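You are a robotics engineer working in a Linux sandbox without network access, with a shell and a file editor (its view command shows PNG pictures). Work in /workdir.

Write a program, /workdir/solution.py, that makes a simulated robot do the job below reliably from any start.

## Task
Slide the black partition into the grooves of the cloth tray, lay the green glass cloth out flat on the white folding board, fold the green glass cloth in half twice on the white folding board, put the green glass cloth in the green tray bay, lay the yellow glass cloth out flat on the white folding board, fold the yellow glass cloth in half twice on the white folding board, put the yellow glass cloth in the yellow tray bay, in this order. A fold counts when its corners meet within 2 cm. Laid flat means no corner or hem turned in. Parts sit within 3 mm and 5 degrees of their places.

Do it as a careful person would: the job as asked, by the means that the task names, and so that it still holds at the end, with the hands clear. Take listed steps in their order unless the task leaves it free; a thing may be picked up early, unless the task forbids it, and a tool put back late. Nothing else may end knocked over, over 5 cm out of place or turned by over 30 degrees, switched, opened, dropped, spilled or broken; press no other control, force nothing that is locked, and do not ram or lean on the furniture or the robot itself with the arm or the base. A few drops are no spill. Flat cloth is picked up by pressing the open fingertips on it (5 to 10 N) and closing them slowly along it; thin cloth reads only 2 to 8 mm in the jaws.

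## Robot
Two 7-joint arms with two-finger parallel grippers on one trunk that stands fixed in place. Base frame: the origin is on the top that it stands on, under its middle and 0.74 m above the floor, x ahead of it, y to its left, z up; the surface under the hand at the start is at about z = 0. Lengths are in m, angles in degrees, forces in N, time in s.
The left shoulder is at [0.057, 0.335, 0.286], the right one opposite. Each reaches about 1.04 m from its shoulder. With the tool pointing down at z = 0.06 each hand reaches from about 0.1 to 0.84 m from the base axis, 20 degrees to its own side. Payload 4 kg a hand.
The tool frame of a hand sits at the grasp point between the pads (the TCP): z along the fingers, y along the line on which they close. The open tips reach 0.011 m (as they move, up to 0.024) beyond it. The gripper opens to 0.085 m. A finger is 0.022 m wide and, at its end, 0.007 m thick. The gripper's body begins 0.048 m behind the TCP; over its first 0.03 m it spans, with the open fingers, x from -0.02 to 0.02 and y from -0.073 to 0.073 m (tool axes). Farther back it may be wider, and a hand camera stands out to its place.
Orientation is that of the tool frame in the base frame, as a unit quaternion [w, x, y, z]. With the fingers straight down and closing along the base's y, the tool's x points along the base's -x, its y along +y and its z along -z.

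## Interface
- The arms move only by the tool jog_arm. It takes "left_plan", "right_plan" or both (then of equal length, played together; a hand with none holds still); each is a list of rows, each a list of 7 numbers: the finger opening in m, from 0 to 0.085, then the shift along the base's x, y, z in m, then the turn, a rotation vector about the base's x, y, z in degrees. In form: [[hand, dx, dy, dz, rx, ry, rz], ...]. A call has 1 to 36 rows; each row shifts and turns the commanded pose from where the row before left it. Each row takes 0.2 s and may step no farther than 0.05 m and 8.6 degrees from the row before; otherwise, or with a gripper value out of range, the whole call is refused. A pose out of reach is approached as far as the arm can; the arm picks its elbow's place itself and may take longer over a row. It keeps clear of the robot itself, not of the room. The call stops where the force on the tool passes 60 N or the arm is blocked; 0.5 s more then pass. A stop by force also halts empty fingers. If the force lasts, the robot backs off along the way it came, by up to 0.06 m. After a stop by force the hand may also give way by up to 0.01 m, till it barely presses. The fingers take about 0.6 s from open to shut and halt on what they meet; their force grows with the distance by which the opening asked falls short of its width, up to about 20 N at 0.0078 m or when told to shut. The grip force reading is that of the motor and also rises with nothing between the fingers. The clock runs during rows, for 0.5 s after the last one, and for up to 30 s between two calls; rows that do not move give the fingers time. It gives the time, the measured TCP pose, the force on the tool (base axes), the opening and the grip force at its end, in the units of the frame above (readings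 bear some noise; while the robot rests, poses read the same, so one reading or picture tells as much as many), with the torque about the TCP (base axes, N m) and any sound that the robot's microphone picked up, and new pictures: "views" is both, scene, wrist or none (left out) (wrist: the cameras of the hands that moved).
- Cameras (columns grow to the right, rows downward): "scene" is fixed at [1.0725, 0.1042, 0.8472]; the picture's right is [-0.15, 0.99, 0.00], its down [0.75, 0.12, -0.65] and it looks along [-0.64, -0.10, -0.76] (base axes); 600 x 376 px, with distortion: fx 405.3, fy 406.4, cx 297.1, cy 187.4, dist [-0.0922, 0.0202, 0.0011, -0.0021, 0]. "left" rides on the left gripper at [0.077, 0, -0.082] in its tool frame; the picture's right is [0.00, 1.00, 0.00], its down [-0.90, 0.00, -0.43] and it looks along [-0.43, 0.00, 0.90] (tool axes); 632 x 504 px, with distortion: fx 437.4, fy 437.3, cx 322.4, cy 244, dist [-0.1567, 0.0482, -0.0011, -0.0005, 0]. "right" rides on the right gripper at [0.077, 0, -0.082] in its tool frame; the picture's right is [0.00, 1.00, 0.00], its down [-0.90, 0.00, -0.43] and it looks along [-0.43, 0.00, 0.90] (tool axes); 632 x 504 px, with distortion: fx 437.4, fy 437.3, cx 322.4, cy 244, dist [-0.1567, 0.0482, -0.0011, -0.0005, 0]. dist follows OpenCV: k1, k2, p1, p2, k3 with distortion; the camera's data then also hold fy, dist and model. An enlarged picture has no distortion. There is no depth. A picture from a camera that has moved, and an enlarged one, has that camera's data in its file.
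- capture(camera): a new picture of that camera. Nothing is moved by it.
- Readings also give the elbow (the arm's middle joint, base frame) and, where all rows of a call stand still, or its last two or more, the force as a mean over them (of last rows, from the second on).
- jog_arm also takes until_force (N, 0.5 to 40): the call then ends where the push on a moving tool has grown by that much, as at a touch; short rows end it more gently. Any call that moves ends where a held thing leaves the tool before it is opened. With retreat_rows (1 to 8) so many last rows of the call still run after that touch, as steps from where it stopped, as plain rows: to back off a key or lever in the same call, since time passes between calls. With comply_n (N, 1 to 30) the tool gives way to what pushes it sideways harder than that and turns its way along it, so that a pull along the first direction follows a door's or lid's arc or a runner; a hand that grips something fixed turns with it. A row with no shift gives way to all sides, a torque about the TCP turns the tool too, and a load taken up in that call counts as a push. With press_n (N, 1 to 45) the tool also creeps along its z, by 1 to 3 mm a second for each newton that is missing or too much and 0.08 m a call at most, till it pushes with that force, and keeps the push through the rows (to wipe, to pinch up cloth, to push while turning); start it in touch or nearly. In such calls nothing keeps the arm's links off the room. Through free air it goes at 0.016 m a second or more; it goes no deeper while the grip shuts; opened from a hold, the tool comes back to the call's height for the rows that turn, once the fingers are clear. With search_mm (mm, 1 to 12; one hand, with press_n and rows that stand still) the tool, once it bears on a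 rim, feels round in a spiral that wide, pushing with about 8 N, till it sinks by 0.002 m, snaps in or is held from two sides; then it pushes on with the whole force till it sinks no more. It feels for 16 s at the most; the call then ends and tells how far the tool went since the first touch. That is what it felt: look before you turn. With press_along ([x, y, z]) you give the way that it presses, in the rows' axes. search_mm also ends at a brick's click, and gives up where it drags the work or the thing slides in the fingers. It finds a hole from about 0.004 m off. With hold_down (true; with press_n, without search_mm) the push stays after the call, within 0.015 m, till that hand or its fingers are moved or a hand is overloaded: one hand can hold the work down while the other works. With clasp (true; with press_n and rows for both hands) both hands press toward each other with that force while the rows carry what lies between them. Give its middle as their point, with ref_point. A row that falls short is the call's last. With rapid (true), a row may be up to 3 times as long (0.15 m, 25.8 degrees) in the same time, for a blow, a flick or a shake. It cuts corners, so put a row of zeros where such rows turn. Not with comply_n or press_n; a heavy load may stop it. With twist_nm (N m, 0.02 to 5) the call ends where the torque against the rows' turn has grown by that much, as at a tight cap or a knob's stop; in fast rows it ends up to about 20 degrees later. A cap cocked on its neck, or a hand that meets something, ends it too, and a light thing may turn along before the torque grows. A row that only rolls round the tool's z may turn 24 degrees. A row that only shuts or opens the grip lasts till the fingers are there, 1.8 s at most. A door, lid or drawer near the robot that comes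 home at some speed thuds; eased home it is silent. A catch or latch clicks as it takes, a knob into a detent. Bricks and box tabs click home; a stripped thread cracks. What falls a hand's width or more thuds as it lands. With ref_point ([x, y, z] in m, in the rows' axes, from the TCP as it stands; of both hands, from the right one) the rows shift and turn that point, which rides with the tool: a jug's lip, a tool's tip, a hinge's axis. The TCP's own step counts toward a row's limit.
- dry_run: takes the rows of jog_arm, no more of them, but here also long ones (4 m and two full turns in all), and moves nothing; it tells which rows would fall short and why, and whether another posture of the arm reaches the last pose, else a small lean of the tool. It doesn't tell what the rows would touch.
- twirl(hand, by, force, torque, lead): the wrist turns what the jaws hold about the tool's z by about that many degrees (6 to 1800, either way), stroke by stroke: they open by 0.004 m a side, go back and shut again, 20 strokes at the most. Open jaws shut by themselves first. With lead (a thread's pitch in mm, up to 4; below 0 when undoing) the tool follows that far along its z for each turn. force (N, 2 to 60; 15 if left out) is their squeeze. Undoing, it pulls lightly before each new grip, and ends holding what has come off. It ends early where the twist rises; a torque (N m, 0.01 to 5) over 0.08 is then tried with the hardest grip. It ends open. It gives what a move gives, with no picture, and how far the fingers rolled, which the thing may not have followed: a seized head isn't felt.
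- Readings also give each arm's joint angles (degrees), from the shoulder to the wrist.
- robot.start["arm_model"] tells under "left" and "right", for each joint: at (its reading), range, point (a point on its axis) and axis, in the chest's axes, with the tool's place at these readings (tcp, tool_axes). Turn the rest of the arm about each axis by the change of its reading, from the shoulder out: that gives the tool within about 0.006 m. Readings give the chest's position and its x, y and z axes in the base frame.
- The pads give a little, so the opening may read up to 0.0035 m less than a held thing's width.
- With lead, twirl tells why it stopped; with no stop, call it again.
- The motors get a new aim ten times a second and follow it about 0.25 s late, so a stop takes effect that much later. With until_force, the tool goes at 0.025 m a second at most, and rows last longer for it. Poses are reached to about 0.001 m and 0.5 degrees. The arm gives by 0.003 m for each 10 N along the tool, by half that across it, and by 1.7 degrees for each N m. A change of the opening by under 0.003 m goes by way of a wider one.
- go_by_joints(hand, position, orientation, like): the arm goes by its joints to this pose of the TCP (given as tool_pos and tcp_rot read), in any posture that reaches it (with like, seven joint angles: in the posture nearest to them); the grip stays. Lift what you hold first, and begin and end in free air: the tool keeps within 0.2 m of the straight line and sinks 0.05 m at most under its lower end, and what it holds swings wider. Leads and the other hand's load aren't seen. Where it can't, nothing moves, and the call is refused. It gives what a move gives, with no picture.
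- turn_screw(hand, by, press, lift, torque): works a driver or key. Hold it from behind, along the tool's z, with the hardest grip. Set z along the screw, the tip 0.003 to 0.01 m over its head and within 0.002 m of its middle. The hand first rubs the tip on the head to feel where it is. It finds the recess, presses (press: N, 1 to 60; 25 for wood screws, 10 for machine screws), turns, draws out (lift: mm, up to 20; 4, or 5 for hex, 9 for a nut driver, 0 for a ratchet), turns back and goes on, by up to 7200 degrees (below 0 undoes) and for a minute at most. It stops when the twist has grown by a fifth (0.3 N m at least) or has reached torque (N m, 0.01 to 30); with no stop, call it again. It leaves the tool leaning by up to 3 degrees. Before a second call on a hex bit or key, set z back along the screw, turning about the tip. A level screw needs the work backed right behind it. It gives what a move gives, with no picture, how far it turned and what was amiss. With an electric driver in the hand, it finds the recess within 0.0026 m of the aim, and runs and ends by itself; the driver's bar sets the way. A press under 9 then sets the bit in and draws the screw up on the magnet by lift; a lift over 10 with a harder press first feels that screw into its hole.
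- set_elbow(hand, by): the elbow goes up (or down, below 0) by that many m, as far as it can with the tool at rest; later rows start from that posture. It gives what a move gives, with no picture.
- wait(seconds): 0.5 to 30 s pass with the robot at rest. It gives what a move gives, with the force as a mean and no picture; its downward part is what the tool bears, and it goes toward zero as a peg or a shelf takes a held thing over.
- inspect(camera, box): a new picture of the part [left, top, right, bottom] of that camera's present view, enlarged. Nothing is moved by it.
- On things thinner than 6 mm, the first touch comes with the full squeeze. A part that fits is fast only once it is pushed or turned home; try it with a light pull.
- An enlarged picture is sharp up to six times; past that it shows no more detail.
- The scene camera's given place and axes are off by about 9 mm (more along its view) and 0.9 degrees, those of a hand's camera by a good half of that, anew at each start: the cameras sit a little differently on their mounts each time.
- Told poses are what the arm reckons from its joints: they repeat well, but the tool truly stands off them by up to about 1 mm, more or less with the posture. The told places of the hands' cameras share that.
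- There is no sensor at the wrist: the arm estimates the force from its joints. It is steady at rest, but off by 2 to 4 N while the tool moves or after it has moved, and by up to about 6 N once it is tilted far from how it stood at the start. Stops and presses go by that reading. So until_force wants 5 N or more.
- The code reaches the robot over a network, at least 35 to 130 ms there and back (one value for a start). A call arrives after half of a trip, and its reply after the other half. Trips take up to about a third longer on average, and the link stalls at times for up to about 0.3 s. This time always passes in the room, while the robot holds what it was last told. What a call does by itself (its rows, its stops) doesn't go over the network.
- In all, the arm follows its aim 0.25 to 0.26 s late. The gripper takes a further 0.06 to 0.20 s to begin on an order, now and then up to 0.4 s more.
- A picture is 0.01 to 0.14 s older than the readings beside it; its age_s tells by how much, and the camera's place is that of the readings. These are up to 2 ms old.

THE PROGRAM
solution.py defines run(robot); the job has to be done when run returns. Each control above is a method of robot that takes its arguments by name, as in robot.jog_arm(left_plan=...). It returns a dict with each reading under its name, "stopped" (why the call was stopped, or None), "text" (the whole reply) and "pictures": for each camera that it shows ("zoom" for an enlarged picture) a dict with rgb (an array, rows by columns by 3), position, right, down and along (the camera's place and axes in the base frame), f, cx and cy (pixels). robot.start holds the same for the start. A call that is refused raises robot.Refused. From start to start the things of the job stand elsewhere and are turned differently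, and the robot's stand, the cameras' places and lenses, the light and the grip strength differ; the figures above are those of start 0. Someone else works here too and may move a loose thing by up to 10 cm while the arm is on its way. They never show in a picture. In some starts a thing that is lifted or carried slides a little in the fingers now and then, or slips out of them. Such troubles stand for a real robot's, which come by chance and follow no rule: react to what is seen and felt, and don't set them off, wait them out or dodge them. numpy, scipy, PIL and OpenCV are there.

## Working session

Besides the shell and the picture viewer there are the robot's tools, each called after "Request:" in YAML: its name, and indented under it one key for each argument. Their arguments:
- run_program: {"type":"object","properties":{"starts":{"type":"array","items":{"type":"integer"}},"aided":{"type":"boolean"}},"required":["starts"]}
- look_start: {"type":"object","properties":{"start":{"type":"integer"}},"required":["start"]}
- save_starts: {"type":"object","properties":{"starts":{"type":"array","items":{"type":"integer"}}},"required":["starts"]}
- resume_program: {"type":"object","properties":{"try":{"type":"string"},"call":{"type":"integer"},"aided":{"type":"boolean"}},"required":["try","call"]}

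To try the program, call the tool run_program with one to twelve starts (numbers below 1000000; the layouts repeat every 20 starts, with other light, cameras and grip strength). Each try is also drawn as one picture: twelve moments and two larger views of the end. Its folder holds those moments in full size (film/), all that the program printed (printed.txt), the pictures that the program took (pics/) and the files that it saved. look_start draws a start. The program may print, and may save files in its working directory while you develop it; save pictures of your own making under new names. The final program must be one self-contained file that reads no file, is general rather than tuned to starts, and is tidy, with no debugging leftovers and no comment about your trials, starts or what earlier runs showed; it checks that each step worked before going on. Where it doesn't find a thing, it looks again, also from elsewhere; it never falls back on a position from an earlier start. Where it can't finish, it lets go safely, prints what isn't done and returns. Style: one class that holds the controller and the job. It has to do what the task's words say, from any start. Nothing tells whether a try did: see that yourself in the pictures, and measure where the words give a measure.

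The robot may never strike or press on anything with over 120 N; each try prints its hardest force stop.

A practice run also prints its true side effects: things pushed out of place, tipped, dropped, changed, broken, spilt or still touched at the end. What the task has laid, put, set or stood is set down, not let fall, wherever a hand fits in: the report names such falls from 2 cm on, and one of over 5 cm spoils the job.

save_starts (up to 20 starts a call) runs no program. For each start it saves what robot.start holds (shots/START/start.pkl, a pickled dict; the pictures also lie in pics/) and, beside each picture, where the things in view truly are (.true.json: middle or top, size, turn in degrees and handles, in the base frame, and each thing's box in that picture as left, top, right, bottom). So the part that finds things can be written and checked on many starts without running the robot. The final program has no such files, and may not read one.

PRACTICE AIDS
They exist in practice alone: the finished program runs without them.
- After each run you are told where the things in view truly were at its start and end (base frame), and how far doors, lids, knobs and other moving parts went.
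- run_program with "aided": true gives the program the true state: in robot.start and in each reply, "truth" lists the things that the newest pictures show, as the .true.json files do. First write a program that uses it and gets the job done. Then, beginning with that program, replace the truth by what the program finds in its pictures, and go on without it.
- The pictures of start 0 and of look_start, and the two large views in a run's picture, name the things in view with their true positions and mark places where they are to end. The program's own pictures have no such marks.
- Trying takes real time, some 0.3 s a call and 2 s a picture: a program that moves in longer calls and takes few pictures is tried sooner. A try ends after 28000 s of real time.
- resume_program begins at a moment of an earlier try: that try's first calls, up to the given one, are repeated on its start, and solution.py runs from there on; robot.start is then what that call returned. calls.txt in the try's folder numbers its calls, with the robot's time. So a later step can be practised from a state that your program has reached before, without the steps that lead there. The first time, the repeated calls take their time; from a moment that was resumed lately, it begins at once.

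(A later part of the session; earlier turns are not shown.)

Request:
run_program:
  starts: [200,201,202,203,204,205,206,207,208,211,216,129]
  aided: true

```text
start 200: the program ran to its end; ended at 803 s after 435 calls; force stops 0; side effects: none; picture: runs/048_start200/film.png
truly, at the start (base frame, m): partition middle [0.32, 0.13, 0.03], turned 90.0 degrees; green glass cloth middle [0.607, -0.248, 0.016], its own corners [[0.598, -0.269, 0.001], [0.715, -0.244, 0.001], [0.599, -0.246, 0.003], [0.593, -0.234, 0.003]], 36% lying open; white folding board top [0.535, 0.105, 0.005], turned 90.0 degrees; green tray bay top [0.614, 0.415, 0.004], turned 90.0 degrees; yellow glass cloth middle [0.311, -0.198, 0.014], its own corners [[0.235, -0.152, 0.003], [0.354, -0.139, 0.001], [0.225, -0.219, 0.001], [0.23, -0.135, 0.001]], 29% lying open; yellow tray bay top [0.426, 0.415, 0.004], turned 90.0 degrees; cloth tray middle [0.52, 0.415, 0.018], turned 90.0 degrees
truly, at the end (base frame, m): partition middle [0.52, 0.414, 0.034], turned 90.0 degrees; green glass cloth middle [0.518, 0.11, 0.007], its own corners [[0.655, -0.034, 0.008], [0.384, -0.028, 0.006], [0.387, 0.242, 0.006], [0.662, 0.239, 0.007]], 100% lying open; white folding board top [0.535, 0.105, 0.005], turned 90.0 degrees; green tray bay top [0.614, 0.415, 0.004], turned 90.0 degrees; yellow glass cloth middle [0.311, -0.198, 0.014], its own corners [[0.235, -0.152, 0.003], [0.354, -0.139, 0.001], [0.225, -0.219, 0.001], [0.23, -0.135, 0.001]], 29% lying open; yellow tray bay top [0.426, 0.415, 0.004], turned 90.0 degrees

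start 201: the program ran to its end; ended at 804 s after 456 calls; force stops 0; side effects: none; picture: runs/048_start201/film.png
truly, at the start (base frame, m): partition middle [0.32, 0.13, 0.03], turned 90.0 degrees; green glass cloth middle [0.609, -0.177, 0.016], its own corners [[0.603, -0.2, 0.001], [0.715, -0.158, 0.001], [0.601, -0.176, 0.003], [0.593, -0.166, 0.003]], 36% lying open; white folding board top [0.535, 0.105, 0.005], turned 90.0 degrees; green tray bay top [0.614, 0.415, 0.004], turned 90.0 degrees; yellow glass cloth middle [0.338, -0.277, 0.014], its own corners [[0.258, -0.239, 0.003], [0.376, -0.214, 0.001], [0.255, -0.307, 0.001], [0.252, -0.222, 0.001]], 30% lying open; yellow tray bay top [0.426, 0.415, 0.004], turned 90.0 degrees; cloth tray middle [0.52, 0.415, 0.018], turned 90.0 degrees
truly, at the end (base frame, m): partition middle [0.52, 0.415, 0.034], turned 90.0 degrees; green glass cloth middle [0.619, 0.421, 0.012], its own corners [[0.693, 0.364, 0.007], [0.686, 0.356, 0.007], [0.682, 0.357, 0.011], [0.687, 0.374, 0.009]], 27% lying open; white folding board top [0.535, 0.105, 0.005], turned 90.0 degrees; green tray bay top [0.614, 0.415, 0.004], turned 90.0 degrees; yellow glass cloth middle [0.611, 0.062, 0.006], its own corners [[0.747, -0.079, 0.001], [0.75, 0.191, 0.003], [0.478, 0.2, 0.006], [0.518, 0.02, 0.006]], 93% lying open; yellow tray bay top [0.426, 0.415, 0.004], turned 90.0 degrees; cloth tray middle [0.52, 0.415, 0.018], turned 90.0 degrees

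start 202: the program ran to its end; ended at 803 s after 437 calls; force stops 0; side effects: none; picture: runs/048_start202/film.png
truly, at the start (base frame, m): partition middle [0.32, 0.13, 0.03], turned 90.0 degrees; green glass cloth middle [0.601, -0.212, 0.016], its own corners [[0.599, -0.234, 0.001], [0.703, -0.174, 0.001], [0.593, -0.212, 0.003], [0.584, -0.203, 0.003]], 36% lying open; white folding board top [0.535, 0.105, 0.005], turned 90.0 degrees; green tray bay top [0.614, 0.415, 0.004], turned 90.0 degrees; yellow glass cloth middle [0.342, -0.263, 0.014], its own corners [[0.253, -0.258, 0.003], [0.353, -0.19, 0.001], [0.276, -0.322, 0.001], [0.241, -0.245, 0.001]], 30% lying open; yellow tray bay top [0.426, 0.415, 0.004], turned 90.0 degrees; cloth tray middle [0.52, 0.415, 0.018], turned 90.0 degrees
truly, at the end (base frame, m): partition middle [0.52, 0.416, 0.034], turned 90.0 degrees; green glass cloth middle [0.603, 0.425, 0.009], its own corners [[0.66, 0.351, 0.005], [0.653, 0.349, 0.006], [0.652, 0.348, 0.007], [0.658, 0.352, 0.009]], 27% lying open; white folding board top [0.535, 0.105, 0.005], turned 90.0 degrees; green tray bay top [0.614, 0.415, 0.004], turned 90.0 degrees; yellow glass cloth middle [0.589, 0.039, 0.012], its own corners [[0.657, 0.105, 0.01], [0.639, 0.113, 0.006], [0.659, 0.1, 0.006], [0.657, 0.096, 0.008]], 27% lying open; yellow tray bay top [0.426, 0.415, 0.004], turned 90.0 degrees

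start 203: the program ran to its end; ended at 801 s after 458 calls; force stops 0; side effects: cloth green is still touched; picture: runs/048_start203/film.png
truly, at the start (base frame, m): partition middle [0.32, 0.13, 0.03], turned 90.0 degrees; green glass cloth middle [0.593, -0.24, 0.016], its own corners [[0.581, -0.26, 0.001], [0.7, -0.25, 0.001], [0.585, -0.237, 0.003], [0.58, -0.225, 0.003]], 36% lying open; white folding board top [0.535, 0.105, 0.005], turned 90.0 degrees; green tray bay top [0.614, 0.415, 0.004], turned 90.0 degrees; yellow glass cloth middle [0.347, -0.16, 0.014], its own corners [[0.267, -0.122, 0.003], [0.385, -0.097, 0.001], [0.263, -0.19, 0.001], [0.261, -0.105, 0.001]], 30% lying open; yellow tray bay top [0.426, 0.415, 0.004], turned 90.0 degrees; cloth tray middle [0.52, 0.415, 0.018], turned 90.0 degrees
truly, at the end (base frame, m): partition middle [0.482, 0.422, 0.006], turned 92.0 degrees; green glass cloth middle [0.484, 0.135, 0.011], its own corners [[0.65, 0.159, 0.016], [0.498, 0.059, 0.006], [0.346, 0.244, 0.005], [0.575, 0.184, 0.012]], 55% lying open; white folding board top [0.535, 0.105, 0.005], turned 90.0 degrees; green tray bay top [0.622, 0.428, 0.004], turned 92.0 degrees; yellow glass cloth middle [0.347, -0.16, 0.014], its own corners [[0.267, -0.122, 0.003], [0.385, -0.097, 0.001], [0.263, -0.19, 0.001], [0.261, -0.105, 0.001]], 30% lying open; yellow tray bay top [0.434, 0.421, 0.004], turned 92.0 degrees; cloth tray middle [0.528, 0.424, 0.018], turned 92.0 degrees; box of nitrile gloves middle [0.07, 0.52, 0.033], turned 85.0 degrees

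start 204: the program ran to its end; ended at 803 s after 447 calls; force stops 0; side effects: cloth green is still touched; picture: runs/048_start204/film.png
truly, at the start (base frame, m): partition middle [0.32, 0.13, 0.03], turned 90.0 degrees; green glass cloth middle [0.584, -0.223, 0.016], its own corners [[0.578, -0.245, 0.001], [0.691, -0.205, 0.001], [0.576, -0.222, 0.003], [0.568, -0.211, 0.003]], 35% lying open; white folding board top [0.535, 0.105, 0.005], turned 90.0 degrees; green tray bay top [0.614, 0.415, 0.004], turned 90.0 degrees; yellow glass cloth middle [0.319, -0.218, 0.014], its own corners [[0.232, -0.206, 0.003], [0.336, -0.148, 0.001], [0.249, -0.271, 0.001], [0.221, -0.192, 0.001]], 30% lying open; yellow tray bay top [0.426, 0.415, 0.004], turned 90.0 degrees; cloth tray middle [0.52, 0.415, 0.018], turned 90.0 degrees
truly, at the end (base frame, m): partition middle [0.52, 0.415, 0.034], turned 90.0 degrees; green glass cloth middle [0.52, 0.127, 0.011], its own corners [[0.357, 0.116, 0.006], [0.61, 0.16, 0.006], [0.693, 0.18, 0.011], [0.524, 0.111, 0.006]], 44% lying open; white folding board top [0.535, 0.105, 0.005], turned 90.0 degrees; green tray bay top [0.614, 0.415, 0.004], turned 90.0 degrees; yellow glass cloth middle [0.319, -0.218, 0.014], its own corners [[0.232, -0.206, 0.003], [0.336, -0.148, 0.001], [0.249, -0.271, 0.001], [0.221, -0.192, 0.001]], 30% lying open; yellow tray bay top [0.426, 0.415, 0.004], turned 90.0 degrees; cloth tray middle [0.52, 0.415, 0.018], turned 90.0 degrees

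start 205: the program ran to its end; ended at 802 s after 439 calls; force stops 0; side effects: cloth yellow is still touched; picture: runs/048_start205/film.png
truly, at the start (base frame, m): partition middle [0.22, 0.18, 0.03], turned 90.0 degrees; green glass cloth middle [0.483, -0.175, 0.016], its own corners [[0.478, -0.198, 0.001], [0.587, -0.149, 0.001], [0.475, -0.174, 0.003], [0.466, -0.165, 0.003]], 36% lying open; white folding board top [0.435, 0.155, 0.005], turned 90.0 degrees; green tray bay top [0.514, 0.465, 0.004], turned 90.0 degrees; yellow glass cloth middle [0.215, -0.153, 0.014], its own corners [[0.126, -0.147, 0.003], [0.226, -0.081, 0.001], [0.148, -0.211, 0.001], [0.114, -0.133, 0.001]], 30% lying open; yellow tray bay top [0.326, 0.465, 0.004], turned 90.0 degrees; cloth tray middle [0.42, 0.465, 0.018], turned 90.0 degrees
truly, at the end (base frame, m): partition middle [0.42, 0.465, 0.034], turned 90.0 degrees; green glass cloth middle [0.514, 0.473, 0.01], its own corners [[0.591, 0.419, 0.006], [0.587, 0.405, 0.007], [0.572, 0.402, 0.006], [0.582, 0.426, 0.009]], 27% lying open; white folding board top [0.435, 0.155, 0.005], turned 90.0 degrees; green tray bay top [0.514, 0.465, 0.004], turned 90.0 degrees; yellow glass cloth middle [0.411, 0.149, 0.01], its own corners [[0.443, 0.07, 0.006], [0.4, 0.265, 0.006], [0.569, 0.196, 0.006], [0.404, -0.017, 0.006]], 59% lying open; yellow tray bay top [0.326, 0.465, 0.004], turned 90.0 degrees; cloth tray middle [0.42, 0.465, 0.018], turned 90.0 degrees

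start 206: the program ran to its end; ended at 805 s after 457 calls; force stops 0; side effects: none; picture: runs/048_start206/film.png
truly, at the start (base frame, m): partition middle [0.27, 0.18, 0.03], turned 90.0 degrees; green glass cloth middle [0.576, -0.195, 0.016], its own corners [[0.567, -0.215, 0.001], [0.684, -0.194, 0.001], [0.569, -0.192, 0.003], [0.563, -0.18, 0.003]], 36% lying open; white folding board top [0.485, 0.155, 0.005], turned 90.0 degrees; green tray bay top [0.564, 0.465, 0.004], turned 90.0 degrees; yellow glass cloth middle [0.321, -0.201, 0.014], its own corners [[0.239, -0.168, 0.003], [0.354, -0.135, 0.001], [0.24, -0.236, 0.001], [0.231, -0.152, 0.001]], 30% lying open; yellow tray bay top [0.376, 0.465, 0.004], turned 90.0 degrees; cloth tray middle [0.47, 0.465, 0.018], turned 90.0 degrees
truly, at the end (base frame, m): partition middle [0.47, 0.463, 0.034], turned 90.0 degrees; green glass cloth middle [0.437, 0.189, 0.009], its own corners [[0.278, 0.297, 0.001], [0.341, 0.035, 0.008], [0.571, 0.068, 0.006], [0.533, 0.311, 0.006]], 90% lying open; white folding board top [0.485, 0.155, 0.005], turned 90.0 degrees; green tray bay top [0.564, 0.463, 0.004], turned 90.0 degrees; yellow glass cloth middle [0.321, -0.201, 0.014], its own corners [[0.239, -0.168, 0.003], [0.354, -0.135, 0.001], [0.24, -0.236, 0.001], [0.231, -0.152, 0.001]], 30% lying open; yellow tray bay top [0.376, 0.464, 0.004], turned 90.0 degrees

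start 207: the program ran to its end; ended at 807 s after 477 calls; force stops 0; side effects: cloth green is still touched; picture: runs/048_start207/film.png
truly, at the start (base frame, m): partition middle [0.32, 0.13, 0.03], turned 90.0 degrees; green glass cloth middle [0.607, -0.227, 0.016], its own corners [[0.602, -0.249, 0.001], [0.712, -0.204, 0.001], [0.599, -0.226, 0.003], [0.59, -0.216, 0.003]], 36% lying open; white folding board top [0.535, 0.105, 0.005], turned 90.0 degrees; green tray bay top [0.614, 0.415, 0.004], turned 90.0 degrees; yellow glass cloth middle [0.359, -0.165, 0.014], its own corners [[0.28, -0.125, 0.003], [0.397, -0.105, 0.001], [0.275, -0.193, 0.001], [0.274, -0.108, 0.001]], 30% lying open; yellow tray bay top [0.426, 0.415, 0.004], turned 90.0 degrees; cloth tray middle [0.52, 0.415, 0.018], turned 90.0 degrees
truly, at the end (base frame, m): partition middle [0.521, 0.412, 0.034], turned 90.0 degrees; green glass cloth middle [0.61, 0.427, 0.012], its own corners [[0.682, 0.364, 0.011], [0.67, 0.357, 0.01], [0.665, 0.369, 0.01], [0.67, 0.367, 0.012]], 27% lying open; white folding board top [0.535, 0.105, 0.005], turned 90.0 degrees; green tray bay top [0.615, 0.413, 0.004], turned 90.0 degrees; yellow glass cloth middle [0.359, -0.165, 0.014], its own corners [[0.28, -0.125, 0.003], [0.397, -0.105, 0.001], [0.275, -0.193, 0.001], [0.274, -0.108, 0.001]], 30% lying open; yellow tray bay top [0.427, 0.414, 0.004], turned 90.0 degrees; cloth tray middle [0.521, 0.413, 0.018], turned 90.0 degrees

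start 208: the program ran to its end; ended at 803 s after 453 calls; force stops 0; side effects: none; picture: runs/048_start208/film.png
truly, at the start (base frame, m): partition middle [0.32, 0.13, 0.03], turned 90.0 degrees; green glass cloth middle [0.581, -0.248, 0.016], its own corners [[0.572, -0.269, 0.001], [0.688, -0.24, 0.001], [0.573, -0.246, 0.003], [0.566, -0.235, 0.003]], 36% lying open; white folding board top [0.535, 0.105, 0.005], turned 90.0 degrees; green tray bay top [0.614, 0.415, 0.004], turned 90.0 degrees; yellow glass cloth middle [0.372, -0.216, 0.014], its own corners [[0.291, -0.181, 0.003], [0.407, -0.152, 0.001], [0.29, -0.248, 0.001], [0.284, -0.164, 0.001]], 30% lying open; yellow tray bay top [0.426, 0.415, 0.004], turned 90.0 degrees; cloth tray middle [0.52, 0.415, 0.018], turned 90.0 degrees
truly, at the end (base frame, m): partition middle [0.52, 0.415, 0.034], turned 90.0 degrees; green glass cloth middle [0.59, 0.034, 0.009], its own corners [[0.658, 0.108, 0.011], [0.651, 0.099, 0.006], [0.662, 0.086, 0.007], [0.661, 0.096, 0.006]], 28% lying open; white folding board top [0.535, 0.105, 0.005], turned 90.0 degrees; green tray bay top [0.614, 0.415, 0.004], turned 90.0 degrees; yellow glass cloth middle [0.372, -0.216, 0.014], its own corners [[0.291, -0.181, 0.003], [0.407, -0.152, 0.001], [0.29, -0.248, 0.001], [0.284, -0.164, 0.001]], 30% lying open; yellow tray bay top [0.426, 0.415, 0.004], turned 90.0 degrees; cloth tray middle [0.52, 0.415, 0.018], turned 90.0 degrees

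start 211: the program ran to its end; ended at 689 s after 422 calls; force stops 0; side effects: none; picture: runs/048_start211/film.png
truly, at the start (base frame, m): partition middle [0.32, 0.18, 0.03], turned 90.0 degrees; green glass cloth middle [0.604, -0.205, 0.016], its own corners [[0.599, -0.227, 0.001], [0.709, -0.18, 0.001], [0.595, -0.204, 0.003], [0.587, -0.194, 0.003]], 36% lying open; white folding board top [0.535, 0.155, 0.005], turned 90.0 degrees; green tray bay top [0.614, 0.465, 0.004], turned 90.0 degrees; yellow glass cloth middle [0.33, -0.2, 0.014], its own corners [[0.258, -0.148, 0.003], [0.378, -0.144, 0.001], [0.242, -0.214, 0.001], [0.255, -0.13, 0.001]], 30% lying open; yellow tray bay top [0.426, 0.465, 0.004], turned 90.0 degrees; cloth tray middle [0.52, 0.465, 0.018], turned 90.0 degrees
truly, at the end (base frame, m): partition middle [0.52, 0.465, 0.034], turned 90.0 degrees; green glass cloth middle [0.606, 0.472, 0.011], its own corners [[0.685, 0.424, 0.005], [0.657, 0.393, 0.005], [0.641, 0.388, 0.007], [0.649, 0.391, 0.005]], 28% lying open; white folding board top [0.535, 0.155, 0.005], turned 90.0 degrees; green tray bay top [0.614, 0.465, 0.004], turned 90.0 degrees; yellow glass cloth middle [0.428, 0.469, 0.009], its own corners [[0.502, 0.428, 0.016], [0.505, 0.41, 0.005], [0.505, 0.401, 0.008], [0.489, 0.422, 0.019]], 29% lying open; yellow tray bay top [0.426, 0.465, 0.004], turned 90.0 degrees; cloth tray middle [0.52, 0.465, 0.018], turned 90.0 degrees; box of nitrile gloves middle [0.07, 0.57, 0.033], turned 85.0 degrees
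The partition is fitted and both cloths lie folded in their bays.

start 216: the program ran to its end; ended at 802 s after 434 calls; force stops 0; side effects: none; picture: runs/048_start216/film.png
truly, at the start (base frame, m): partition middle [0.22, 0.18, 0.03], turned 90.0 degrees; green glass cloth middle [0.498, -0.204, 0.016], its own corners [[0.489, -0.225, 0.001], [0.605, -0.196, 0.001], [0.49, -0.202, 0.003], [0.483, -0.191, 0.003]], 36% lying open; white folding board top [0.435, 0.155, 0.005], turned 90.0 degrees; green tray bay top [0.514, 0.465, 0.004], turned 90.0 degrees; yellow glass cloth middle [0.239, -0.128, 0.014], its own corners [[0.159, -0.09, 0.003], [0.277, -0.066, 0.001], [0.155, -0.158, 0.001], [0.153, -0.073, 0.001]], 30% lying open; yellow tray bay top [0.326, 0.465, 0.004], turned 90.0 degrees; cloth tray middle [0.42, 0.465, 0.018], turned 90.0 degrees
truly, at the end (base frame, m): partition middle [0.42, 0.469, 0.034], turned 91.0 degrees; green glass cloth middle [0.487, 0.094, 0.009], its own corners [[0.559, 0.165, 0.007], [0.543, 0.165, 0.018], [0.548, 0.153, 0.006], [0.555, 0.152, 0.007]], 28% lying open; white folding board top [0.435, 0.155, 0.005], turned 90.0 degrees; green tray bay top [0.514, 0.47, 0.004], turned 91.0 degrees; yellow glass cloth middle [0.239, -0.128, 0.014], its own corners [[0.159, -0.09, 0.003], [0.277, -0.066, 0.001], [0.155, -0.158, 0.001], [0.153, -0.073, 0.001]], 30% lying open; yellow tray bay top [0.326, 0.467, 0.004], turned 91.0 degrees

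start 129: the program ran to its end; ended at 806 s after 415 calls; force stops 0; side effects: cloth green is still touched; picture: runs/048_start129/film.png
truly, at the start (base frame, m): partition middle [0.27, 0.13, 0.03], turned 90.0 degrees; green glass cloth middle [0.536, -0.244, 0.016], its own corners [[0.53, -0.266, 0.001], [0.641, -0.22, 0.001], [0.528, -0.243, 0.003], [0.519, -0.233, 0.003]], 36% lying open; white folding board top [0.485, 0.105, 0.005], turned 90.0 degrees; green tray bay top [0.564, 0.415, 0.004], turned 90.0 degrees; yellow glass cloth middle [0.285, -0.174, 0.014], its own corners [[0.203, -0.14, 0.003], [0.32, -0.107, 0.001], [0.203, -0.207, 0.001], [0.196, -0.123, 0.001]], 30% lying open; yellow tray bay top [0.376, 0.415, 0.004], turned 90.0 degrees; cloth tray middle [0.47, 0.415, 0.018], turned 90.0 degrees
truly, at the end (base frame, m): partition middle [0.47, 0.415, 0.034], turned 90.0 degrees; green glass cloth middle [0.5, 0.098, 0.007], its own corners [[0.639, -0.048, 0.006], [0.362, -0.042, 0.006], [0.411, 0.186, 0.006], [0.632, 0.227, 0.017]], 99% lying open; white folding board top [0.485, 0.105, 0.005], turned 90.0 degrees; green tray bay top [0.564, 0.415, 0.004], turned 90.0 degrees; yellow glass cloth middle [0.285, -0.174, 0.014], its own corners [[0.203, -0.14, 0.003], [0.32, -0.107, 0.001], [0.203, -0.207, 0.001], [0.196, -0.123, 0.001]], 30% lying open; yellow tray bay top [0.376, 0.415, 0.004], turned 90.0 degrees; cloth tray middle [0.47, 0.415, 0.018], turned 90.0 degrees
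```

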